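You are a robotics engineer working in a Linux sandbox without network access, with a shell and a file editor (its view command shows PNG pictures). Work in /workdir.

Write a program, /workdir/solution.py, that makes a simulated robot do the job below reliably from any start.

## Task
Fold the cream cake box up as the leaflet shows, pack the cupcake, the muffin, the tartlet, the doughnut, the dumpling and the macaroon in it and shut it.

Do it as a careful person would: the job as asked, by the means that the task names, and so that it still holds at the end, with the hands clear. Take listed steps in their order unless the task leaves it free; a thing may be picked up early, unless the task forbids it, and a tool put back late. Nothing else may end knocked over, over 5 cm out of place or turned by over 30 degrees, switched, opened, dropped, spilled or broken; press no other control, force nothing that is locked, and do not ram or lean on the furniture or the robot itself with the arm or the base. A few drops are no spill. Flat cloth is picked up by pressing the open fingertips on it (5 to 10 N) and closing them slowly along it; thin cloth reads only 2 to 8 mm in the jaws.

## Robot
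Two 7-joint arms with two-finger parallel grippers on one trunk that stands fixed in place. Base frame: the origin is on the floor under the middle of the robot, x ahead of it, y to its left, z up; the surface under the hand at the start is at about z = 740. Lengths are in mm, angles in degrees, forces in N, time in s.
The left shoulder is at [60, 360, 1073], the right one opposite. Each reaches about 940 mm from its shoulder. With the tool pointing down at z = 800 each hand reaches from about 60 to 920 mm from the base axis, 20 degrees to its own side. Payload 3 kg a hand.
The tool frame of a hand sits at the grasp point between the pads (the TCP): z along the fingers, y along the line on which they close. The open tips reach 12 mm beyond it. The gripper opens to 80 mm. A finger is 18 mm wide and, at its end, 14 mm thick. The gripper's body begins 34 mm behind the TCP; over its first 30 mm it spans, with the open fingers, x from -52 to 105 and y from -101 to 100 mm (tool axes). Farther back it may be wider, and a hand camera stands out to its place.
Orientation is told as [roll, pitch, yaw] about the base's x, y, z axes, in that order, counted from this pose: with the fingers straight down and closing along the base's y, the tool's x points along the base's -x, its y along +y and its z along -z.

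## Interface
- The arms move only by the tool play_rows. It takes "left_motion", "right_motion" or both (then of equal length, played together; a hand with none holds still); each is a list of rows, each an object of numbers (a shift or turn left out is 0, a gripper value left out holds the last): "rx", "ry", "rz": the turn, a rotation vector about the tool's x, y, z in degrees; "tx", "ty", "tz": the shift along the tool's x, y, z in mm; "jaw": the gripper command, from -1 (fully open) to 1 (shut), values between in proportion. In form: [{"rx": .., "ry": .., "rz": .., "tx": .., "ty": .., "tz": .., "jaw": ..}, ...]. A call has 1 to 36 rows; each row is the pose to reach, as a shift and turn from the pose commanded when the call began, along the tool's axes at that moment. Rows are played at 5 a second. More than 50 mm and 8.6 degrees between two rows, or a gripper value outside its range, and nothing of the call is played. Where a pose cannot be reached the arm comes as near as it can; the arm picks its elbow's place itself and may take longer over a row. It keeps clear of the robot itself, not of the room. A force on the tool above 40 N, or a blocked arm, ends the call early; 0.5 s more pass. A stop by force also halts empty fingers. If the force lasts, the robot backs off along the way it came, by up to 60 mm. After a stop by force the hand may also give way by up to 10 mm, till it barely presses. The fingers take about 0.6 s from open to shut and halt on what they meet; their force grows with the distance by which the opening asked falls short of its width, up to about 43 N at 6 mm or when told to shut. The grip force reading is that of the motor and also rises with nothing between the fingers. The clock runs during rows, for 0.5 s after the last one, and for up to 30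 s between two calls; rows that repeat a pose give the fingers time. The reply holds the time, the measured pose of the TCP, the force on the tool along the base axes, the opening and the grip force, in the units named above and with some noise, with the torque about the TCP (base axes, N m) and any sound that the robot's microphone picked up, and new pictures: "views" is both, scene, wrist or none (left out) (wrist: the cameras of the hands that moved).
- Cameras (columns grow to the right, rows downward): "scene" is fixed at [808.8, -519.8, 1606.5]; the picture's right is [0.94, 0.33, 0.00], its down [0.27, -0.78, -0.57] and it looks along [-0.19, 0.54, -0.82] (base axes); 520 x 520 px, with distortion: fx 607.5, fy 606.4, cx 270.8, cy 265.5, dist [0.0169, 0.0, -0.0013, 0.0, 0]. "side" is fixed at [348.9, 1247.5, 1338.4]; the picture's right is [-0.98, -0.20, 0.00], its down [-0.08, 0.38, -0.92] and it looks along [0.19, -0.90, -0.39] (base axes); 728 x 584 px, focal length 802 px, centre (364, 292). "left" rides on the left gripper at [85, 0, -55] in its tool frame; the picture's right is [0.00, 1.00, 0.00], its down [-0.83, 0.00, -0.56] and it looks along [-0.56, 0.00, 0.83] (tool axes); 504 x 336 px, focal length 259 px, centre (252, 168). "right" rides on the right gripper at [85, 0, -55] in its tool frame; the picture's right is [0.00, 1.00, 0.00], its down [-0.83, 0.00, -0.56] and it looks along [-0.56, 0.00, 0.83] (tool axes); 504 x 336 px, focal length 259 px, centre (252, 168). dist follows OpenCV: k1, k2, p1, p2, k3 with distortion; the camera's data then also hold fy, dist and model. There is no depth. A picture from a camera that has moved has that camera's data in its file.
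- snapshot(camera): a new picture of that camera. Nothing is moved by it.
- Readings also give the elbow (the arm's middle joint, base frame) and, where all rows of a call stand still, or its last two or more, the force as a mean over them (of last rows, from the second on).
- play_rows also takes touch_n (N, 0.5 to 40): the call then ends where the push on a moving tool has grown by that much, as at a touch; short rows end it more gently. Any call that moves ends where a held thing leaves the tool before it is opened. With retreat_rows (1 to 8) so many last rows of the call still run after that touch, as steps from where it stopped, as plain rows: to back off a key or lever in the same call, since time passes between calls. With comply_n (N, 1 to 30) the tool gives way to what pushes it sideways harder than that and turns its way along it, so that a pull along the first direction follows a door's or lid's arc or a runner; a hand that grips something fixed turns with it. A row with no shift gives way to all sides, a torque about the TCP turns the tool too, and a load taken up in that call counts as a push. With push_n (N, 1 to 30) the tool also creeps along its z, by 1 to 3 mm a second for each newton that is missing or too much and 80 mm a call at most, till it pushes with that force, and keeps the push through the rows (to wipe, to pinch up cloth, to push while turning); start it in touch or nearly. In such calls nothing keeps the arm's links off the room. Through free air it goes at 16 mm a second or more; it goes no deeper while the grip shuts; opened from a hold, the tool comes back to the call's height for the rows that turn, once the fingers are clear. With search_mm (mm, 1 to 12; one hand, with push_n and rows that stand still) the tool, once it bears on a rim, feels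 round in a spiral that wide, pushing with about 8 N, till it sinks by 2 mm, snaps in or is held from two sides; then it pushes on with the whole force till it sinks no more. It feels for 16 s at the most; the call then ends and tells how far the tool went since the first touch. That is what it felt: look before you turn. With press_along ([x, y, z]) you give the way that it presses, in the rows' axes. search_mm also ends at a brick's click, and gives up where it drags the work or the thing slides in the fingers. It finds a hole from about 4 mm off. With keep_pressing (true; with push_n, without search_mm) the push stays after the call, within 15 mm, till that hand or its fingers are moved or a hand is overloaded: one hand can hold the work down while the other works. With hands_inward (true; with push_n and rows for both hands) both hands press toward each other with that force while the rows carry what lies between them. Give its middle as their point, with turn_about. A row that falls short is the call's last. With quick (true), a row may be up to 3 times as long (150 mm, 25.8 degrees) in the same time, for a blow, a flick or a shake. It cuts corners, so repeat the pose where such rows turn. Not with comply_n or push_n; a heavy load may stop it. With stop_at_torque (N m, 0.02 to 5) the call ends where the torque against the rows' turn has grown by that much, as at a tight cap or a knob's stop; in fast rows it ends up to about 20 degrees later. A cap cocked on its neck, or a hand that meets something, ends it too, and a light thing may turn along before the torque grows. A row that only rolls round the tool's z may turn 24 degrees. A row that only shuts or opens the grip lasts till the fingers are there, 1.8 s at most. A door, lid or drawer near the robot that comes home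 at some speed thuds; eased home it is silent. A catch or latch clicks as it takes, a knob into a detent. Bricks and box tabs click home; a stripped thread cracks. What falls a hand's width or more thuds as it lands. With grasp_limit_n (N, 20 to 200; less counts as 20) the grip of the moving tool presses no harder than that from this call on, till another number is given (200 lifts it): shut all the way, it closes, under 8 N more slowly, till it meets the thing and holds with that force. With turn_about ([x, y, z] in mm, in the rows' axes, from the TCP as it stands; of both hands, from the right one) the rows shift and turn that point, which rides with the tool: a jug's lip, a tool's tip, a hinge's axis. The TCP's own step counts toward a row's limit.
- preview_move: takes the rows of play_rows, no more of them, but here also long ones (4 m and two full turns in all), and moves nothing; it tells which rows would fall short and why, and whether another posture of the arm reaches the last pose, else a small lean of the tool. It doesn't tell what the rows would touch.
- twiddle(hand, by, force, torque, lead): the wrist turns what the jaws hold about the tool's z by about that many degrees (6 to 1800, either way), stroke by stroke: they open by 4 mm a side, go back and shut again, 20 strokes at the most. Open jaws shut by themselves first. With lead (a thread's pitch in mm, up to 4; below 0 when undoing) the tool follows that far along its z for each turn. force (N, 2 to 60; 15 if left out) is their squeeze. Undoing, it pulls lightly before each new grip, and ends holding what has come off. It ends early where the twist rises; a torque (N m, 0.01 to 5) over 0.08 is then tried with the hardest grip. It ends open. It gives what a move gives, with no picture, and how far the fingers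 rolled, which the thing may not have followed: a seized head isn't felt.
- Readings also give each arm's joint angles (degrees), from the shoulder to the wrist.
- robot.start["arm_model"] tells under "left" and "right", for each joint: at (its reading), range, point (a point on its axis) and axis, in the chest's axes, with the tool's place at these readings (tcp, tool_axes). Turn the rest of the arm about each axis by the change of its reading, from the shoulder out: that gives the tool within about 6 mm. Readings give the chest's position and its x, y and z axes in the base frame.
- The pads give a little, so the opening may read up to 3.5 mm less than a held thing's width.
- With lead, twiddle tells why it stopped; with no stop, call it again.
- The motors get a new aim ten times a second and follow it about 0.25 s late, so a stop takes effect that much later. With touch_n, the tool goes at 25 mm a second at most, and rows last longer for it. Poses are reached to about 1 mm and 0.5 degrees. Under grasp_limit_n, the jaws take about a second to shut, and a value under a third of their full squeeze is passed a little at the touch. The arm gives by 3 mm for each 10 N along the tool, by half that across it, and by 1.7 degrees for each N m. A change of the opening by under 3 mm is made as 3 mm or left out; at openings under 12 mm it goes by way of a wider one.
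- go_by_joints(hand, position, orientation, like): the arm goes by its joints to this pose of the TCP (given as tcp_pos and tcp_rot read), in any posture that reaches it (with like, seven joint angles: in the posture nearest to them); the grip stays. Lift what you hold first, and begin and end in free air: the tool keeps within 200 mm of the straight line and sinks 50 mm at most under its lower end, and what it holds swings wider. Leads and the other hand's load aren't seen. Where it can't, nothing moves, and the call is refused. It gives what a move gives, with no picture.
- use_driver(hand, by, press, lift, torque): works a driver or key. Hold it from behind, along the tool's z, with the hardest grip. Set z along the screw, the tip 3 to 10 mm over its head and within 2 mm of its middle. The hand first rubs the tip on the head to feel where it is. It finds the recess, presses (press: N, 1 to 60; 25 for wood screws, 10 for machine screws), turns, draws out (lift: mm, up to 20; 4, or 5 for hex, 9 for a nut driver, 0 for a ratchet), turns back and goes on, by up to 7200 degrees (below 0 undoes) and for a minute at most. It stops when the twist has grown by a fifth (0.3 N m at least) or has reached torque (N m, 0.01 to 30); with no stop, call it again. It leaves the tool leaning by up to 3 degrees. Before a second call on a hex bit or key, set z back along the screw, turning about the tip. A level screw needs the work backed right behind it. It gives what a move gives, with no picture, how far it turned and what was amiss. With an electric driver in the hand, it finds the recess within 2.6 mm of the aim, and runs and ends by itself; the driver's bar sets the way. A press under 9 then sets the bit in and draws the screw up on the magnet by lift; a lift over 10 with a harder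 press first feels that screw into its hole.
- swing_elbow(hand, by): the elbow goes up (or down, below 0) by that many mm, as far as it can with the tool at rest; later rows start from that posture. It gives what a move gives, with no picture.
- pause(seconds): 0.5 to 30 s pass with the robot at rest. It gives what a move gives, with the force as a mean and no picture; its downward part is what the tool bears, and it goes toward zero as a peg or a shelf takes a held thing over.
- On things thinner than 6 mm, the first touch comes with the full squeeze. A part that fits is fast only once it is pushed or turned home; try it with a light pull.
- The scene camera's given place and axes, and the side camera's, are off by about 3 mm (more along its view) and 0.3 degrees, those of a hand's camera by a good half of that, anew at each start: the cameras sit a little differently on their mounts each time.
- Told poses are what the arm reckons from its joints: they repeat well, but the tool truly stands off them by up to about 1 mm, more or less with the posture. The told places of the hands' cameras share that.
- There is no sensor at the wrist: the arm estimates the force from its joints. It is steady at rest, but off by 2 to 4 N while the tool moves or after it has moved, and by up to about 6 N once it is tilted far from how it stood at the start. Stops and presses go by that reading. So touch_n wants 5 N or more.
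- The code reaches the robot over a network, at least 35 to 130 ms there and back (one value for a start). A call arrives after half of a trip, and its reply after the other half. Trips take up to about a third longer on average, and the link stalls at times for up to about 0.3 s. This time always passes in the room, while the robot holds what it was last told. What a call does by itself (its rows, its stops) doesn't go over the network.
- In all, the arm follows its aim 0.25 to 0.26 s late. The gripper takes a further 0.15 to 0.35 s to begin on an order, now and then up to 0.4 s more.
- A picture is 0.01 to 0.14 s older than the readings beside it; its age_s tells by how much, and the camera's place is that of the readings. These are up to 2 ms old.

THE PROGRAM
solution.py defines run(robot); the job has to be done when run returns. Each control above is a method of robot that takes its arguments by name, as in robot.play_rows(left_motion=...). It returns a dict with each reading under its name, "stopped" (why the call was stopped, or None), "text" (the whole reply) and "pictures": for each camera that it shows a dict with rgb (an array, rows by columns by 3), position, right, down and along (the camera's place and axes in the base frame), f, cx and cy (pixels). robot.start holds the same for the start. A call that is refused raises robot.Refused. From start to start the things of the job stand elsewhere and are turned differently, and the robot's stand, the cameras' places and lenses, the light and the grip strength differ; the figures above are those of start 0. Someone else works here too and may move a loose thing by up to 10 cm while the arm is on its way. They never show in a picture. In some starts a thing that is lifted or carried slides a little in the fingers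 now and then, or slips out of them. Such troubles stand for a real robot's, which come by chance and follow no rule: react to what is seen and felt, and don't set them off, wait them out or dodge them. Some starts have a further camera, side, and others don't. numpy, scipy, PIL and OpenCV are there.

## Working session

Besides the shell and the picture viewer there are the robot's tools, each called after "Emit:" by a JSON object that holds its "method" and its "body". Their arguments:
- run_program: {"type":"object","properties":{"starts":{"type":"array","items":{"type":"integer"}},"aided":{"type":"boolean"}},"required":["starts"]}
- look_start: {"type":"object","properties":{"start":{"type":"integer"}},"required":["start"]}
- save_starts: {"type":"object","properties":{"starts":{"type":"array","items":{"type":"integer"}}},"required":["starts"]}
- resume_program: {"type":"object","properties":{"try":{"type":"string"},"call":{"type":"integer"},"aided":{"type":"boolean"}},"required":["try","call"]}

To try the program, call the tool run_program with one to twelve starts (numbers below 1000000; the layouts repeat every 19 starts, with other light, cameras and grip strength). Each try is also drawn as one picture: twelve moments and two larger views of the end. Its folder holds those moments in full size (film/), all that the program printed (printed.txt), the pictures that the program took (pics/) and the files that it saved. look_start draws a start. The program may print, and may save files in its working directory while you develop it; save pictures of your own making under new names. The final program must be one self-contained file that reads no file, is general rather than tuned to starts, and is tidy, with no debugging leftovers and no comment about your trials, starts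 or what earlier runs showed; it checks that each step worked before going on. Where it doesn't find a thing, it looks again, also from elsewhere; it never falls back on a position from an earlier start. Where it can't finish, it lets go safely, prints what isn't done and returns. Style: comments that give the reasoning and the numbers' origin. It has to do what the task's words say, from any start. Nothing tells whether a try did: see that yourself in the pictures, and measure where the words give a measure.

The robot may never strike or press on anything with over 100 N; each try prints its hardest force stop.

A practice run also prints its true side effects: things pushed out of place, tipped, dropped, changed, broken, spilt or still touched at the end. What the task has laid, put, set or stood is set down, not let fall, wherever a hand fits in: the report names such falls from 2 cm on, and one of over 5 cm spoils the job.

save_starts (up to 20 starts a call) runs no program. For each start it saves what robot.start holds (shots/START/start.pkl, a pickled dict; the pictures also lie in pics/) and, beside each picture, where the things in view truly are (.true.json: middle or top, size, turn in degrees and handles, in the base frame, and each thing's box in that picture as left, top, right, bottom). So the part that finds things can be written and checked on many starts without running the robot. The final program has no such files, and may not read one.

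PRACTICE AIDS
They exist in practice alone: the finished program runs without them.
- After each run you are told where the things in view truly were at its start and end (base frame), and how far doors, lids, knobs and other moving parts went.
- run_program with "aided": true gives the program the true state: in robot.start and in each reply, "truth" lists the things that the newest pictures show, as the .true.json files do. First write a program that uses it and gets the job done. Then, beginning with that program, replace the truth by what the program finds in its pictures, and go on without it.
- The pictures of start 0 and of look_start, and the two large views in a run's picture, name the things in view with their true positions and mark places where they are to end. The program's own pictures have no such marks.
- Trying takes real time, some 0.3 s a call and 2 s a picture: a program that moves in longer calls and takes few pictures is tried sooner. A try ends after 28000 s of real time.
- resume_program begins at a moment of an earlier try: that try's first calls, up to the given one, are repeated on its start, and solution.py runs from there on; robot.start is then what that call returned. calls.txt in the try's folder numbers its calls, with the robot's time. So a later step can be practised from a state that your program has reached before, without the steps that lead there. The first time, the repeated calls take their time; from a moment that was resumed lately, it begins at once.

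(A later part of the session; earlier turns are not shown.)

```bash
cd /workdir && cat src/d_sight.py src/e_plan.py
```

```text
# ---------------------------------------------------------------------------- seeing
# Everything is found by its silhouette against the green table. A shape is a list of convex
# parts, each given by its corners; a placing is x, y and yaw.
PASTRIES = 6
CUP = 23.0             # radius of the pastries' paper cups at their rim
CUP_HEIGHT = 22.0
# How far a camera may sit from where it is said to: mm and degrees, in its own axes.
MOUNT_SPREAD = {True: [1.7, 1.7, 2.5, 0.17, 0.17, 0.17], False: [3, 3, 6, 0.3, 0.3, 0.3]}


def circle(radius, z, count=24):
    c, s = cos_sin(np.arange(count) * 360 / count)
    return np.c_[radius * c, radius * s, np.full(count, z)]


def placed(points, x, y, yaw=0.0):
    return points @ turn(UP, yaw).T + [x, y, TABLE]


def grid(*axes):
    return np.stack(np.meshgrid(*axes, indexing='ij'), -1).reshape(-1, len(axes)).astype(float)


def board(rise, across):
    """Points on the leaflet, which leans back from the middle of its foot."""
    rise, across = grid(rise, across).T
    return np.c_[rise * 153, across * 212.5, rise * 265]


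def box_shape(box):
    parts = [(name, panel.outline) for name, panel in PANELS.items()] + [('inner wall', tab) for tab in TABS]
    return [box.place(name, np.vstack([outline, outline]), np.repeat([0, CARD], len(outline))) for name, outline in parts]


def pastry_shape(x, y):
    return [placed(np.vstack([circle(17.5, 0), circle(CUP, CUP_HEIGHT), circle(12, 27)]), x, y)]


class View:
    """A picture with its camera, and which of its pixels show the table."""

    def __init__(self, name, picture, mount):
        self.name, self.picture, self.mount = name, picture, mount
        self.axes = np.array([picture[k] for k in ('right', 'down', 'along')], float)
        self.rgb = cv2.GaussianBlur(np.asarray(picture['rgb'], np.float32), (0, 0), 0.7) + 2
        red, green, blue = np.moveaxis(self.rgb, 2, 0)
        # Each camera has its own colour cast, so the table's tint is taken from the picture. On the
        # log scale of green over red, white things lie 0.25 below it and the table's shadows 0.08.
        tint, warmth = np.log(green / red), np.log(green / blue)
        likely = (tint + warmth > 0.36) & (tint > 0.05) & (green > 25)
        usual = [np.median(x[likely]) if likely.mean() > 0.02 else 0.2 for x in (tint, warmth)]
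        table = (tint > usual[0] - 0.12) & (abs(warmth - usual[1]) < 0.35) & (green > 18)
        self.table = cv2.medianBlur(table.astype(np.uint8), 3).astype(np.float32)
        # About 0 on card in any light, and linear in a blend of colours, so blur doesn't shift its steps.
        self.greenness = green - np.exp(usual[0] - 0.28) * red

    def project(self, points, mount=None):
        """Pixels of points in the base frame; those behind the lens get NaN."""
        mount = self.mount if mount is None else mount
        d = ((points - self.picture['position']) @ self.axes.T - mount[:3]) @ turn(mount[3:], np.linalg.norm(mount[3:]))
        depth = np.where(d[..., 2] > 15, d[..., 2], np.nan)
        x, y = d[..., 0] / depth, d[..., 1] / depth
        if self.picture.get('dist') is not None:
            k1, k2, p1, p2, k3 = self.picture['dist']
            r = np.minimum(x * x + y * y, 1)
            grow = 1 + r * (k1 + r * (k2 + r * k3)) + 2 * (p1 * y + p2 * x)
            x, y = x * grow + p2 * r, y * grow + p1 * r
        f = self.picture['f']
        return np.stack([f * x + self.picture['cx'], (self.picture.get('fy') or f) * y + self.picture['cy']], -1) - 0.5

    def read(self, image, pixels, outside=np.nan):
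        rows, columns = np.nan_to_num([pixels[..., 1], pixels[..., 0]], nan=-9)
        return ndimage.map_coordinates(image, [rows, columns], order=1, cval=outside)

    def silhouette(self, pixels, sizes):
        """Points round a shape, as mixes of two corners each, and the outward directions there."""
        cover, edges = np.zeros(self.table.shape, np.float32), [np.zeros((0, 2), int)]
        for part in np.split(np.arange(len(pixels)), np.cumsum(sizes)[:-1]):
            if np.isfinite(pixels[part]).all():
                hull = part[cv2.convexHull(pixels[part].astype(np.float32), returnPoints=False).ravel()]
                cv2.fillConvexPoly(cover, np.round(8 * pixels[hull]).astype(np.int32), 1, shift=3)
                edges.append(np.c_[hull, np.roll(hull, -1)])
        edges = np.vstack(edges)
        along = pixels[edges[:, 1]] - pixels[edges[:, 0]]
        lengths = np.linalg.norm(along, axis=1)
        ends = np.cumsum(lengths)
        way = np.arange(1, lengths.sum(), 3.0)
        i = np.searchsorted(ends, way)
        mix = np.zeros((len(i), len(pixels)))
        share = (ends[i] - way) / lengths[i]
        mix[np.arange(len(i))[:, None], edges[i]] = np.c_[share, 1 - share]
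        outward = along[i, ::-1] * [1, -1] / lengths[i, None]
        free = self.read(cover, mix @ pixels + 2.5 * outward) < 0.1
        return mix[free], outward[free]

    def edges(self, points, outward, reach):
        """How far from each point a thing gives way to the table; NaN if it doesn't within that reach."""
        steps = np.arange(-reach - 2, reach + 2.1, 0.5)
        table = self.read(self.table, points[:, None] + steps[:, None] * outward[:, None])
        found = (table[:, :-8] < 0.3) & (table[:, 3:-5] < 0.5) & (table[:, 4:-4] >= 0.5) & (table[:, 8:] > 0.7)
        nearest = steps[4:-4][np.argmin(np.where(found, abs(steps[4:-4]), 99), axis=1)]
        steps = nearest[:, None] + np.arange(-2.5, 2, 0.5)
        slope = np.diff(self.read(self.greenness, points[:, None] + steps[..., None] * outward[:, None]))
        weight = np.maximum(slope, 0.01) ** 2
        return np.where(found.any(1), (weight * (steps[:, 1:] - 0.25)).sum(1) / weight.sum(1), np.nan)

    def verdict(self, shape, reach=2):
        """At how many points of a shape's silhouette there is an edge, and at how many there is bare table."""
        pixels = self.project(np.vstack(shape))
        mix, outward = self.silhouette(pixels, [len(part) for part in shape])
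        near = np.nan_to_num(1 - (self.edges(mix @ pixels, outward, reach) / (reach + 1)) ** 2)
        return np.array([near.sum(), (self.read(self.table, mix @ pixels - reach * outward) > 0.5).sum()])


def agreement(views, shape, reach=2):
    return sum(view.verdict(shape, reach) for view in views) @ [1, -1]


def borne_out(views, shape):
    edges, bare = sum(view.verdict(shape, 3) for view in views)
    return bare < 0.15 * edges


def fit(views, shape_of, start, spread, reaches=(10, 7, 4, 3, 3), mounts=False):
    """Adjusts the numbers that make a shape, each known to about `spread`, till its silhouette lies on the
    pictures' edges. With `mounts` the cameras' seats are adjusted too."""
    cameras = {view.name: view.mount for view in views} if mounts else {}
    count = len(start)
    spread = np.concatenate([spread] + [MOUNT_SPREAD[name in HANDS] for name in cameras])
    x = np.concatenate([start, *cameras.values()])
    start = np.r_[start, np.zeros(6 * len(cameras))]
    sizes = [len(part) for part in shape_of(x[:count])]

    def pixels_of(x):
        corners, seats = np.vstack(shape_of(x[:count])), dict(zip(cameras, x[count:].reshape(-1, 6)))
        return np.array([view.project(corners, seats.get(view.name)) for view in views])

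    for reach in reaches:
        pixels = pixels_of(x)
        slopes = np.nan_to_num(np.stack([pixels_of(x + 0.01 * step) - pixels for step in np.eye(len(x))], -1) / 0.01)
        A, b = [np.diag(1 / spread)], [(start - x) / spread]
        for view, corners, slope in zip(views, pixels, slopes):
            mix, outward = view.silhouette(corners, sizes)
            off = view.edges(mix @ np.nan_to_num(corners), outward, reach)
            # Neighbouring points err alike, so each counts little; far ones may be some other thing's edge.
            weight = np.nan_to_num(0.7 / np.sqrt(1 + (3 * off / reach) ** 2))
            A.append(np.einsum('nk,nkp->np', outward, np.tensordot(mix, slope, 1)) * weight[:, None])
            b.append(np.nan_to_num(off) * weight)
        x = x + np.linalg.lstsq(np.vstack(A), np.concatenate(b), rcond=None)[0]
    for mount, seat in zip(cameras.values(), x[count:].reshape(-1, 6)):
        mount[:] = seat
    return x[:count]


def search(views, inside, outside, around, span, strictness=1):
    """The placing near `around` that puts the inside points off the table's green and the outside ones on it."""
    points = np.vstack([inside, outside])
    sign = np.r_[np.full(len(inside), -strictness / len(inside)), np.full(len(outside), 1 / len(outside))]
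    step = np.array([20.0, 20.0, 8.0])
    for _ in range(3):
        xs, ys, yaws = (middle + s * np.arange(-np.ceil(w / s), np.ceil(w / s) + 1) for middle, w, s in zip(around, span, step))
        shifts = grid(xs, ys, [0])[:, None]
        scores = sum(np.array([view.read(soft, view.project(placed(points, 0, 0, yaw) + shifts), 0) @ sign for yaw in yaws])
                     for view in views for soft in [cv2.GaussianBlur(view.table, (0, 0), step[0] / 5)])
        k, i = np.unravel_index(np.argmax(scores), scores.shape)
        around, span, step = np.r_[shifts[i, 0, :2], yaws[k]], 1.5 * step, step / 2.5
    return around


def search_box(views, box, span):
    home = Box(0, 0, 0, box.angles)
    inside, outside, footprint = [], [], []
    for name, panel in PANELS.items():
        rim = along_outline(panel.outline, 40)
        outward = np.sign(rim - panel.outline.mean(0))
        inside.append(home.place(name, rim - 5 * outward))
        outside.append(home.place(name, rim + 9 * outward))
        footprint.append(home.place(name, panel.outline)[:, :2].astype(np.float32))
    outside = [p for p in np.vstack(outside) if all(cv2.pointPolygonTest(f, tuple(p[:2]), True) < -4 for f in footprint)]
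    placing = search(views, np.vstack(inside) - home.origin, outside - home.origin, [*box.origin[:2], box.yaw], span)
    return Box(*placing, box.angles)


def fit_box(views, box, creases=(), **options):
    def box_of(x):
        return Box(*x[:3], {**box.angles, **dict(zip(creases, x[3:]))})

    start = np.r_[box.origin[:2], box.yaw, [box.angles[name] for name in creases]]
    return box_of(fit(views, lambda x: box_shape(box_of(x)), start, np.r_[6, 6, 3, [10] * len(creases)], **options))


def ear_angle(views, box, name):
    """A folded ear has card behind it, but its cut edge shows as a thin dark line."""
    outline = PANELS[name].outline
    rim = along_outline(outline, 3)
    rim = rim[(abs(rim[:, 0]) > abs(outline[:, 0]).min() + 4) & (abs(rim[:, 1]) > abs(outline[:, 1]).min() + 12)]
    angles = np.arange(0, 160, 1.5)
    points = np.array([box.bent({name: angle}).place(name, rim) for angle in angles])
    score = 0
    for view in views:
        light = np.log(view.rgb[..., 1])
        lines = cv2.morphologyEx(light, cv2.MORPH_BLACKHAT, np.ones((5, 5), np.uint8))
        score = score + np.minimum(view.read(lines, view.project(points), 0), 0.15).mean(1)
    return angles[np.argmax(ndimage.gaussian_filter1d(score, 1.5))]


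def find_leaflet(views, box):
    face = board(np.linspace(0.04, 0.96, 5), np.linspace(-0.95, 0.95, 9))
    around = np.vstack([grid([-10], np.linspace(-200, 200, 12), [0]), grid([0, 30, 60], [-222, 222], [0])])
    placing = search(views, face, around, [*box.origin[:2] + [250, 0], 0], (200, 400, 48), 4)
    return fit(views, lambda x: [placed(board([0, 1], [-1, 1]), *x)], placing, [10, 10, 4])


def plan_view(view, z):
    """Where a picture shows table, drawn as a plan at that height, on the points of PLAN."""
    return view.read(view.table, view.project(PLAN + UP * (TABLE + z)), 0)


PLAN_STEP = 4
PLAN = grid(np.arange(150, 1150, PLAN_STEP), np.arange(-700, 900, PLAN_STEP), [0]).reshape(250, 400, 3)


def find_table(views):
    """The outline of the table top, as far as it is seen."""
    seen = np.max([ndimage.binary_opening(plan_view(view, 0) > 0.5, iterations=4) for view in views], 0)
    labels = ndimage.label(ndimage.binary_dilation(seen, iterations=8))[0] * seen
    top = PLAN[labels == 1 + np.argmax(np.bincount(labels.ravel(), minlength=2)[1:])]
    return cv2.convexHull(top[:, :2].astype(np.float32))[:, 0]


def find_pastries(views, taken, known):
    """Round things of a cup's size with table all round them, the surest first, away from the points `taken`
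    by other things. Those `known` from before stay on the list unless a camera sees that they are gone."""
    radius = np.hypot(*(np.mgrid[-8:9, -8:9] * PLAN_STEP))
    disc, ring = (mask / mask.sum() for mask in (radius <= CUP - 5, (radius >= CUP + 3) & (radius <= CUP + 9)))
    votes = []
    for view in views:
        # A camera that sees bare table there speaks against it; one whose sight is barred says nothing.
        table = plan_view(view, CUP_HEIGHT)
        votes.append(np.maximum(cv2.filter2D(table, -1, ring) - 0.25, 0) - 3 * cv2.filter2D(table, -1, disc))
    votes += [0.55 * np.exp(-(np.linalg.norm(PLAN[..., :2] - p, axis=2) / 10) ** 2) for p in known]
    score, found = np.sum(votes, 0), []
    while score.max() > 0.4 and len(found) < PASTRIES:
        p = PLAN[np.unravel_index(np.argmax(score), score.shape)]
        if np.linalg.norm((taken - p)[:, :2], axis=1).min() > CUP - 5:
            found.append(p[:2])
        score[np.linalg.norm(PLAN - p, axis=2) < 1.7 * CUP] = 0
    return found


def find_boxed(views, box):
    return []

# ---------------------------------------------------------------------------- keeping clear
Option = namedtuple('Option', 'hand poses cost how')    # one way to do a stroke; it begins at poses[0]
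ARM_ROOM = 10          # the elbows' places are foreseen only roughly
HAND_ROOM = 14
THING_ROOM = 6
HOVER = 62             # fingertips this high pass over the walls


def upright(yaw, pitch=0):
    """The tool with level jaws; a pitch above 0 raises its camera."""
    return turn(UP, yaw) @ DOWNWARD @ turn([0, 1, 0], pitch)


def tip_at(point, R, opening, across=0.0):
    """The pose that puts the lowest edge of the fingertips at a point, `across` from their middle."""
    x = -HALF_FINGER * np.sign(np.round(R[2, 0], 2))
    return Pose(point - R @ [x, across, TIP], R, opening)


def at_height(pose, z):
    return shifted(pose, UP * (z - pose.p[2]))


def crossing(a, b):
    """A cost for hands that pass over to each other's side, where they bar each other's way."""
    left, right = (a, b) if a.hand == 'left' else (b, a)
    return max(0, right.poses[0].p[1] - left.poses[0].p[1] + 20) / 25


def roomy(gaps, wanted):
    """Whether a way keeps its distance, or at least comes no nearer than its ends are."""
    return min(gaps) >= min(wanted, gaps[0] - 2, gaps[-1] - 2)


class Planner(Motion):
    """Chooses among poses, and finds ways to them, so that nothing is touched but the work."""

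    def __init__(self, robot):
        super().__init__(robot)
        self.box = None
        self.things = np.zeros((0, 3))      # points on whatever else stands on the table

    def standing(self, boxes=None):
        rim = np.vstack([box.rim() for box in boxes or [self.box]])
        return rim[rim[:, 2] > TABLE + 7]

    def effort(self, hand, pose):
        arm = self.arms[hand]
        return abs(arm.yaw(pose) - arm.yaw(self.aim[hand])) / 200 + np.linalg.norm(pose.p - self.aim[hand].p) / 600

    def in_reach(self, options):
        """The options that are in reach, and their arms' spheres."""
        kept, spheres = [], []
        for hand in HANDS:
            own = [x for x in options if x.hand == hand and abs(self.arms[hand].twist(x.poses[0])) < 157]
            if own:
                ok, arm = self.solve(hand, [pose for option in own for pose in option.poses])
                ok = ok.reshape(len(own), -1).all(1)
                kept += [option._replace(cost=option.cost + self.effort(hand, option.poses[0]))
                         for option, good in zip(own, ok) if good]
                spheres += list(arm.reshape(len(own), -1, *arm.shape[1:])[ok])
        return kept, spheres

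    def clear_of_things(self, options, walls):
        kept = []
        for option in options:
            gap = min(hand_gap(pose, self.things) for pose in option.poses)
            if gap > THING_ROOM and min(hand_gap(pose, walls, False) for pose in option.poses) > 1:
                kept.append(option._replace(cost=option.cost + max(0, 20 - gap) / 5))
        return kept

    def pairs(self, strokes, holds, pair_cost, boxes):
        """Yields strokes and holds, the cheapest first, that get along while the card takes the shapes in `boxes`."""
        walls, rim = self.standing(boxes), boxes[0].rim()
        fixed = rim[(rim[:, 2] > TABLE + 7) & (np.linalg.norm(boxes[-1].rim() - rim, axis=1) < 1)]
        strokes, stroke_arms = self.in_reach(self.clear_of_things(strokes, fixed))
        holds, hold_arms = self.in_reach([hold for hold in holds if any(x.hand != hold.hand for x in strokes)])
        ranked = [(stroke.cost + hold.cost + cost + crossing(stroke, hold), False, i, j)
                  for (i, stroke), (j, hold) in product(enumerate(strokes), enumerate(holds))
                  if hold.hand != stroke.hand and (cost := pair_cost(stroke, hold)) < 10]
        heapq.heapify(ranked)
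        skins = {}
        while ranked:
            cost, checked, i, j = heapq.heappop(ranked)
            if checked:
                yield strokes[i], holds[j]
                continue
            if j not in skins:
                pose = holds[j].poses[0]
                free = (all(hand_gap(shifted(pose, UP * z), walls) > 3 for z in (4, 15, 30, 45))
                        and hand_gap(pose, self.things) > HAND_ROOM)
                skins[j] = hand_points(pose) if free else None
            if skins[j] is None:
                continue
            arms = arm_gap(stroke_arms[i], hold_arms[j][:1]).min()
            hands = min(hand_gap(pose, skins[j]) for pose in strokes[i].poses) if arms > ARM_ROOM else 0
            if hands > HAND_ROOM:
                heapq.heappush(ranked, (cost + max(0, 60 - arms) / 12 + max(0, 30 - hands) / 8, True, i, j))

    def route(self, hand, start, goal, other):
        """Rows from pose to pose past the other hand: over the walls, and if need be round the arm's own side."""
        arm, home = self.arms[hand], self.home(hand, start).p
        other_arm, skin = self.solve(OTHER[hand], [other])[1], hand_points(other)
        things = np.vstack([self.things, self.standing()])
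        for side, rise in sorted(product((0, 0.3, 0.6, 1), (0, 60, 150, 260)), key=lambda k: 400 * k[0] + k[1]):
            a, b = (at_height(x, max(x.p[2], TABLE + HOVER + TIP + rise)) for x in (start, goal))
            way = [a] + [arm.carried(x, x.p + side * (home - x.p) * [1, 1, 0]) for x in (a, b)] + [b, goal]
            way = [x for x, before in zip(way, [start] + way)
                   if not (np.allclose(x.p, before.p) and np.allclose(x.R, before.R))]
            way = [x._replace(w=start.w) if x is a else x for x in way] or [goal]
            poses = [start] + self.rows(hand, way, 18, start)
            ok, spheres = self.solve(hand, poses)
            if (ok[np.argmax(ok):].all() and roomy(arm_gap(spheres, other_arm), ARM_ROOM)
                    and roomy([hand_gap(pose, skin) for pose in poses], HAND_ROOM + 8)
                    and roomy([hand_gap(pose, things) for pose in poses], THING_ROOM + 6)):
                return way
        return None

    def home(self, hand, like):
        """A place to wait, ahead of the arm's own shoulder and higher than the open lid."""
        arm = self.arms[hand]
        level = like._replace(R=upright(arm.yaw(like) - 0.15 * arm.twist(like)))
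        return arm.carried(level, np.array([arm.shoulder[0] + 370, 1.15 * arm.shoulder[1], TABLE + 280]))

    def legs(self, goals, keep=()):
        """Moves, one hand at a time, to the goals; a hand that is not to keep still may step aside first."""
        free = [hand for hand in HANDS if hand not in keep]
        for aside, order in product([()] + [(hand,) for hand in free] + list(permutations(free, 2)), permutations(goals)):
            at, legs = {hand: self.pose(hand) if hand in keep else self.aim[hand] for hand in HANDS}, []
            for hand, goal in ([(hand, self.home(hand, goals.get(hand, at[hand]))) for hand in aside]
                               + [(hand, goals[hand]) for hand in order]):
                way = self.route(hand, at[hand], goal, at[OTHER[hand]])
                if way is None:
                    break
                at[hand] = goal
                legs.append((hand, way))
            else:
                return legs
        return None

    def follow(self, legs):
        """The arms lag and cut corners, so they dwell after rising and before coming down."""
        for hand, way in legs:
            top = way[-2] if len(way) > 1 else self.aim[hand]
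            self.move(hand, way[:-1][:1] + way[:-1] + [top] * 2 + self.rows(hand, way[-1:], 22, top))

    def travel(self, hand, goal, keep=()):
        legs = self.legs({hand: goal}, keep)
        if legs is None:
            raise Setback(f'there is no free way for the {hand} hand')
        self.follow(legs)
```

```bash
cd /workdir && cat src/f_look.py src/j_job.py dev/harness.py dev/mk.py dev/y1.py dev/dry.py
```

```text
# ---------------------------------------------------------------------------- keeping track
CAMERAS = ('scene',) + HANDS               # the side camera isn't always there


class Watcher(Planner):
    """Looks where everything is and how far the creases are folded."""

    def __init__(self, robot):
        super().__init__(robot)
        self.mounts = {name: np.zeros(6) for name in CAMERAS}
        self.table = None
        self.leaflet = np.zeros((0, 3))
        self.loose = []                     # pastries on the table
        self.boxed = []                     # pastries in the box
        self.guesses = []                   # what the last stroke may have made of the creases
        self.holder = None

    def views(self, *names):
        return [View(name, self.robot.snapshot(camera=name)['pictures'][name], self.mounts[name]) for name in names]

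    def let_go(self):
        if self.holder:
            hand, self.holder = self.holder.hand, None
            here = self.pose(hand)._replace(w=self.aim[hand].w)
            self.move(hand, [here, shifted(here, 8 * UP)], 4)

    def look_from(self, goals):
        legs = self.legs(goals)
        if legs is None:
            raise Setback('the hands bar each other')
        self.follow(legs)
        self.wait(0.5)
        return self.views('scene', *goals)

    def look_out(self):
        """Both hands draw back over the ends of the box and look along it, so that no camera's sight is barred."""
        self.let_go()
        middle = self.box.point(0, 30, 300 if self.box.angles['back wall'] > 30 else 235)
        return self.look_from({'left': Pose(middle + [0, 200, 0], upright(-90), 80),
                               'right': Pose(middle + [0, -230, 0], upright(90), 80)})

    def look_round(self, reach):
        """Pictures from high up, `reach` mm ahead of the shoulders, that take in the whole table."""
        homes = {hand: self.home(hand, self.aim[hand]).p for hand in HANDS}
        return self.look_from({hand: Pose(np.array([self.arms[hand].shoulder[0] + reach, 0.7 * p[1], TABLE + 330]), upright(0), 80)
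                               for hand, p in homes.items()})

    def survey(self):
        """Finds everything. The flat blank also serves as a target that shows how the cameras sit."""
        def blank_in(views):
            # From afar, the blank's two ends look much alike.
            both = [fit_box(views, search_box(views, Box(570, 100, yaw), (280, 400, 88))) for yaw in (0, 180)]
            return max(both, key=lambda box: agreement(views, box_shape(box), 4))

        views = [View(name, self.robot.start['pictures'][name], self.mounts[name]) for name in CAMERAS]
        self.box = blank_in(views)
        self.note_leaflet(views)
        views = views[1:] + self.look_round(300)[1:] + self.look_out()
        self.box = fit_box(views, blank_in(views), mounts=True)
        if not borne_out(views, box_shape(self.box)):
            raise Setback('the blank is not to be seen')
        self.note_leaflet(views)
        self.table = find_table(views)
        self.note_pastries(views)

    def note_leaflet(self, views):
        self.things = self.leaflet = placed(board(np.linspace(0, 1, 16), np.linspace(-1, 1, 22)), *find_leaflet(views, self.box))

    def note_pastries(self, views):
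        card = [self.box.place(name, k * along_outline(panel.outline, 10) + (1 - k) * panel.outline.mean(0))
                for name, panel in PANELS.items() for k in (1, 0.7, 0.4, 0.1)]
        self.boxed = find_boxed(views, self.box) if self.box.angles['front wall'] > 80 else []
        self.loose = find_pastries(views, np.vstack(card + [self.leaflet]), self.loose)[:PASTRIES - len(self.boxed)]
        self.avoid(self.loose + self.boxed)

    def avoid(self, pastries):
        self.things = np.vstack([self.leaflet] + [pastry_shape(*p)[0] for p in pastries])

    def look(self):
        """Brings all that is known up to date after a stroke."""
        def shape_at(box):
            best = max((box.bent(guess) for guess in self.guesses + [{}]), key=lambda b: agreement(views, box_shape(b), 6))
            creases = [name for name, angle in best.angles.items()
                       if 'ear' not in name and (angle or any(name in guess for guess in self.guesses))]
            return fit_box(views, best, creases)

        views = self.look_out()
        box = shape_at(self.box)
        if not borne_out(views, box_shape(box)):
            box = shape_at(fit_box(views, search_box(views, self.box, (160, 160, 48))))
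            if not borne_out(views, box_shape(box)):
                raise Setback('the box is not to be made out')
        ears = [name for name in PANELS if 'ear' in name and (box.angles[name] or any(name in guess for guess in self.guesses))]
        self.box = box.bent({name: 90 if 'front' in name and box.angles['front wall'] > 80 else ear_angle(views, box, name)
                             for name in ears})
        self.guesses = []
        self.note_pastries(views)

    def confirm(self, hand):
        """A last, close look before a hand sets to work, in case the box has been moved meanwhile."""
        views = self.views('scene', hand)
        box = fit_box(views, self.box)
        if not borne_out(views, box_shape(box)) or np.linalg.norm(box.rim() - self.box.rim(), axis=1).max() > 12:
            raise Setback('the box has been moved')
        self.box = box

# ---------------------------------------------------------------------------- the job
class Job(Folder):
    def keep_looking(self, look):
        for _ in range(3):
            try:
                return look()
            except Setback as setback:
                print('Looking again:', setback)
        raise Unfinished('the work cannot be seen')

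    def attempt(self, stroke, *arguments):
        try:
            stroke(*arguments)
        except Setback as setback:
            print('Setback:', setback)
        self.keep_looking(self.look)

    def fold(self, name, enough, stroke, *arguments):
        """Repeats a stroke until the crease is seen to stay at that angle or more."""
        for _ in range(7):
            if self.box.angles[name] >= enough:
                return
            self.attempt(stroke, *arguments)
        raise Unfinished(f'the {name} does not stay folded')

    def make_room(self):
        for _ in range(3):
            placing = next(self.placings(1.5), None)
            if placing is None:
                break
            self.attempt(self.slide, placing)

    def fold_up(self):
        if self.box.angles['front wall'] < 80:
            self.make_room()
            # A side that stands would be in the way of the hand that holds while the other one is lifted.
            for enough, name in product((18, 66), ('right side', 'left side')):
                self.fold(name, enough, self.fold_side, name)
            # Front ears left a little open are pushed home by the wall and so lie close against it.
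            for (end, rest), side in product((('front', 61), ('back', 77)), HANDS):
                self.fold(f'{side} {end} ear', rest - 16, self.fold_ear, f'{side} {end} ear', rest)
            self.fold('front wall', 84, self.fold_front)
        self.make_room()
        for side in HANDS:
            self.fold(side + ' lid wing', 82, self.fold_on_lid, side + ' lid wing')
        # The lid has no catch. It is held by its flap's spring against the inner wall, so that is bent only half way.
        self.fold('lid flap', 30, self.fold_on_lid, 'lid flap')

# ---- dev harness
import pickle, time
np.set_printoptions(suppress=True, linewidth=200, precision=1)
KEEP=('mounts','table','leaflet','loose','boxed','things','guesses','clicks')
FOOD=('cupcake','muffin','tartlet','doughnut','dumpling','macaroon')
SHORT=lambda k:''.join(w[0] for w in k.split()).upper() if ' ' in k else k
def log(*a):
    with open('log.txt','a') as f: print(*a,file=f)
class Dev(Job):
    def __init__(s,robot):
        if 'arm_model' not in robot.start: robot.start['arm_model']=STATE['arm_model']
        super().__init__(robot); s.marks=[]; s.t0=time.time(); s.T={}; s.nl=0; s.shown=[]
        if STATE:
            s.aim={h:Pose(*p) for h,p in STATE['aim'].items()}; s.box=Box(*STATE['box']); s.__dict__.update(STATE['keep'])
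            h=STATE['holder']; s.holder=h and Option(h[0],[Pose(*h[1])],0,h[2])
    def state(s,name=''):
        h=s.holder
        return pickle.loads(pickle.dumps(dict(name=name,t=s.reply['time_s'],aim={k:tuple(v) for k,v in s.aim.items()},box=s.box and (*s.box.origin[:2],s.box.yaw,s.box.angles),keep={k:getattr(s,k) for k in KEEP},holder=h and (h.hand,tuple(h.poses[0]),h.how),arm_model=s.robot.start['arm_model'],reply={k:v for k,v in s.reply.items() if k not in('pictures','truth')})))
    def mark(s,name):
        s.marks.append(s.state(name)); pickle.dump(s.marks,open('marks.pkl','wb'))
    def views(s,*names):
        out=[]; s.T={}
        for n in names:
            r=s.robot.snapshot(camera=n); t=r.get('truth') or []; t=t if isinstance(t,list) else t['things']
            s.T.update({x['name'].replace('cream cake box ',''):x for x in t}); out.append(View(n,r['pictures'][n],s.mounts[n]))
        s.nl+=1; pickle.dump(dict(pics={v.name:v.picture for v in out},T=s.T,state=s.state()),open(f'v{s.nl:03}.pkl','wb'))
        return out
    def errors(s):
        T=s.T; o=''
        if 'cream cake box' in T:
            b=T['cream cake box']; e=np.r_[-s.box.local(np.r_[b['centre'][:2],740])[:2],s.box.yaw-b['yaw']]
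            if abs(e).max()>1.6 or b['tilt']: o+=f" POSE ERR {e} tilt {b['tilt']}"
        bad={SHORT(k):(round(s.box.angles[k]),t['now']) for k,t in T.items() if 'now' in t and abs(t['now']-s.box.angles[k])>(4 if 'ear' not in k and k not in FRONT[1:] else 9)}
        P=s.loose+s.boxed; pe=[(f,round(min([np.linalg.norm(p-T[f]['centre'][:2]) for p in P]+[999]))) for f in FOOD if f in T]
        pe=[x for x in pe if x[1]>6]
        return o+(f' ANG ERR {bad}' if bad else '')+(f' FOOD ERR {pe}' if pe else '')
    def confirm(s,h):
        b=s.box; super().confirm(h); log(' confirm v%d'%s.nl,b.local(s.box.origin)[:2],round(s.box.yaw-b.yaw,1),s.errors())
    def survey(s):
        super().survey(); print('survey',s.box.origin[:2],round(s.box.yaw,1),len(s.loose),s.errors()); s.mark('survey')
    def attempt(s,stroke,*a):
        b=s.box; tag=stroke.__name__+' '+' '.join(SHORT(x) for x in a if isinstance(x,str)); log('==',len(s.marks),tag)
        super().attempt(stroke,*a)
        ch=' '.join(f'{SHORT(k)}={v:.0f}' for k,v in s.box.angles.items() if abs(v-b.angles[k])>2.5); mv=np.r_[b.local(s.box.origin)[:2],s.box.yaw-b.yaw]
        line=f"{len(s.marks)} {tag} t{s.reply['time_s']:.0f} v{s.nl}: {ch}"+(f' moved {mv.round()}' if abs(mv).max()>3 else '')+(f' food {len(s.loose)}+{len(s.boxed)}' if len(s.loose)!=6 else '')+s.errors()
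        print(line); log(line,'real',round(time.time()-s.t0)); s.mark(tag)
    def play(s,rows,step=45):
        try: super().play(rows,step)
        finally:
            for h in rows:
                p=s.pose(h); F=s.force(h)
                if s.box and (np.linalg.norm(F)>4.5 or p.p[2]<790): log(' ',h[0],s.reply['time_s'],s.box.local(p.p),'e',(p.p-rows[h][-1].p)@s.box.axes,'F',F@s.box.axes,'w',p.w,s.reply[h+'_grip_force'],'| oF',s.force(OTHER[h])@s.box.axes)
    def take(s,reply,moved=()):
        ex=[l for l in reply['text'].split('\n') if l and not l.startswith(('time_s','left_','right_','chest','stops so','left joints','right joints'))]
        if ex: log('  TXT',str(ex)[:160])
        super().take(reply,moved)
    def rehearse(s,legs):
        ok=super().rehearse(legs)
        if not ok: log('  (rehearsal failed)')
        return ok
    def set_up(s,*a):
        t=time.process_time(); c=super().set_up(*a)
        d=lambda o:(o.hand,round(s.arms[o.hand].yaw(o.poses[0])-s.box.yaw),round(np.degrees(np.arcsin(o.poses[0].R[2,0]))))
        log('  PAIR',d(c),s.box.local(c.poses[0].p).round(),'hold',d(s.holder),s.holder.how,round(time.process_time()-t,1),'s cpu')
        return c
# mk.py experiment [run_folder mark_index]  -> builds solution.py (dev version); prints call number for resume
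import sys,glob,pickle,base64,os
src=''.join(open(f).read() for f in sorted(glob.glob('/workdir/src/[a-y]_*.py')))
st=None
if len(sys.argv)>2:
    d=glob.glob(f'/workdir/runs/{sys.argv[2]}')[0]
    st=pickle.load(open(d+'/marks.pkl','rb'))[int(sys.argv[3])]
    n=[l.split()[0] for l in open(d+'/calls.txt') if l.split()[0].isdigit() and float(l.split()[1])<=st['t']+0.051 and 'snapshot' not in l and 'preview' not in l]
    print('resume',os.path.basename(d),'call',n[-1],st['name'])
s='\nimport pickle,base64\nSTATE=pickle.loads(base64.b64decode(%r))\n'%base64.b64encode(pickle.dumps(st))
open('/workdir/solution.py','w').write(src+s+open('/workdir/dev/harness.py').read()+open(f'/workdir/dev/{sys.argv[1]}.py').read())
def run(robot):
    d=Dev(robot)
    try:
        if not STATE: d.keep_looking(d.survey)
        d.fold_up()
    except Unfinished as e: print('UNFINISHED',e)
# dry run of planning on saved starts: strokes are taken to succeed
import sys,os
G={}; exec(open('/workdir/solution.py').read(),G); globals().update({k:v for k,v in G.items() if not k.startswith('__')})
class Fake:
    Refused=KeyError
    def __init__(s,n):
        s.start=pickle.load(open(f'/workdir/shots/{n}/start.pkl','rb')); s.r=dict(s.start); s.r['text']=''; s.r['stopped']=None
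    def preview_move(s,**k): return s.r
    def pause(s,**k): s.r['time_s']+=k['seconds']; return s.r
    def play_rows(s,**k):
        for h in HANDS:
            if h+'_motion' not in k: continue
            p=np.array(s.r[h+'_tcp_pos']); R=Rotation.from_euler('xyz',s.r[h+'_tcp_rot'],degrees=True).as_matrix()@DOWNWARD; P0,S0=p,R
            for w in k[h+'_motion']:
                P=p+R@[w['tx'],w['ty'],w['tz']]; S=R@Rotation.from_rotvec([w['rx'],w['ry'],w['rz']],degrees=True).as_matrix()
                assert np.linalg.norm(P-P0)<50 and np.degrees(Rotation.from_matrix(S0.T@S).magnitude())<8.6,(P-P0,np.degrees(Rotation.from_matrix(S0.T@S).magnitude()))
                P0,S0=P,S; s.r[h+'_grip_width']=40*(1-w['jaw'])
            s.r[h+'_wrist_force']=[0,0,25]; s.r[h+'_grip_force']=2; s.r[h+'_tcp_pos']=P; s.r[h+'_tcp_rot']=Rotation.from_matrix(S@DOWNWARD).as_euler('xyz',degrees=True); n=len(k[h+'_motion'])
        s.r['time_s']=round(s.r['time_s']+0.6+n/5,1)
        return s.r
class Dry(Dev):
    def survey(s):
        V=[View(n,s.robot.start['pictures'][n],s.mounts[n]) for n in CAMERAS]
        s.box=fit_box(V,search_box(V,Box(570,150,0),(200,200,56)),mounts=True); s.note_leaflet(V); s.table=find_table(V); s.note_pastries(V); s.look_round(300); s.look_out(); s.after={}
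    def views(s,*n): return []
    def mark(s,n): s.marks.append(0)
    def confirm(s,h): pass
    def lean_in(s,*a): pass
    def look(s): s.box=s.box.bent(s.after); s.after={}; s.look_out()
    def slide(s,p): super().slide(p); s.box=Box(*p,s.box.angles); print(' ->',p.round(),end='')
    def set_up(s,st,moving,*a):
        c=super().set_up(st,moving,*a); s.after={k:max(3,.63*(v-7.4)) for k,v in moving.items()}
        if moving.get('front wall')==90: s.after={**moving,'left side':89,'right side':89,'left front ear':90,'right front ear':90}
        if moving.get('lid')==21: s.after={'back wall':4.8,'lid':3.6}
        if moving.get('back wall',0)>80: s.after={'back wall':52,'lid':20}
        return c
    def attempt(s,stroke,*a):
        b=s.box; Job.attempt(s,stroke,*a)
        log('==',stroke.__name__,a)
if os.path.exists('/workdir/dev/dry2.py'): exec(open('/workdir/dev/dry2.py').read())
G['Dev']=Dry
os.chdir('/tmp'); open('log.txt','w')
for n in sys.argv[1:]:
    print('=====',n,end=''); r=Fake(int(n)); t=time.time(); G['run'](r); print(' t',r.r['time_s'],'cpu',round(time.time()-t),flush=True)
```

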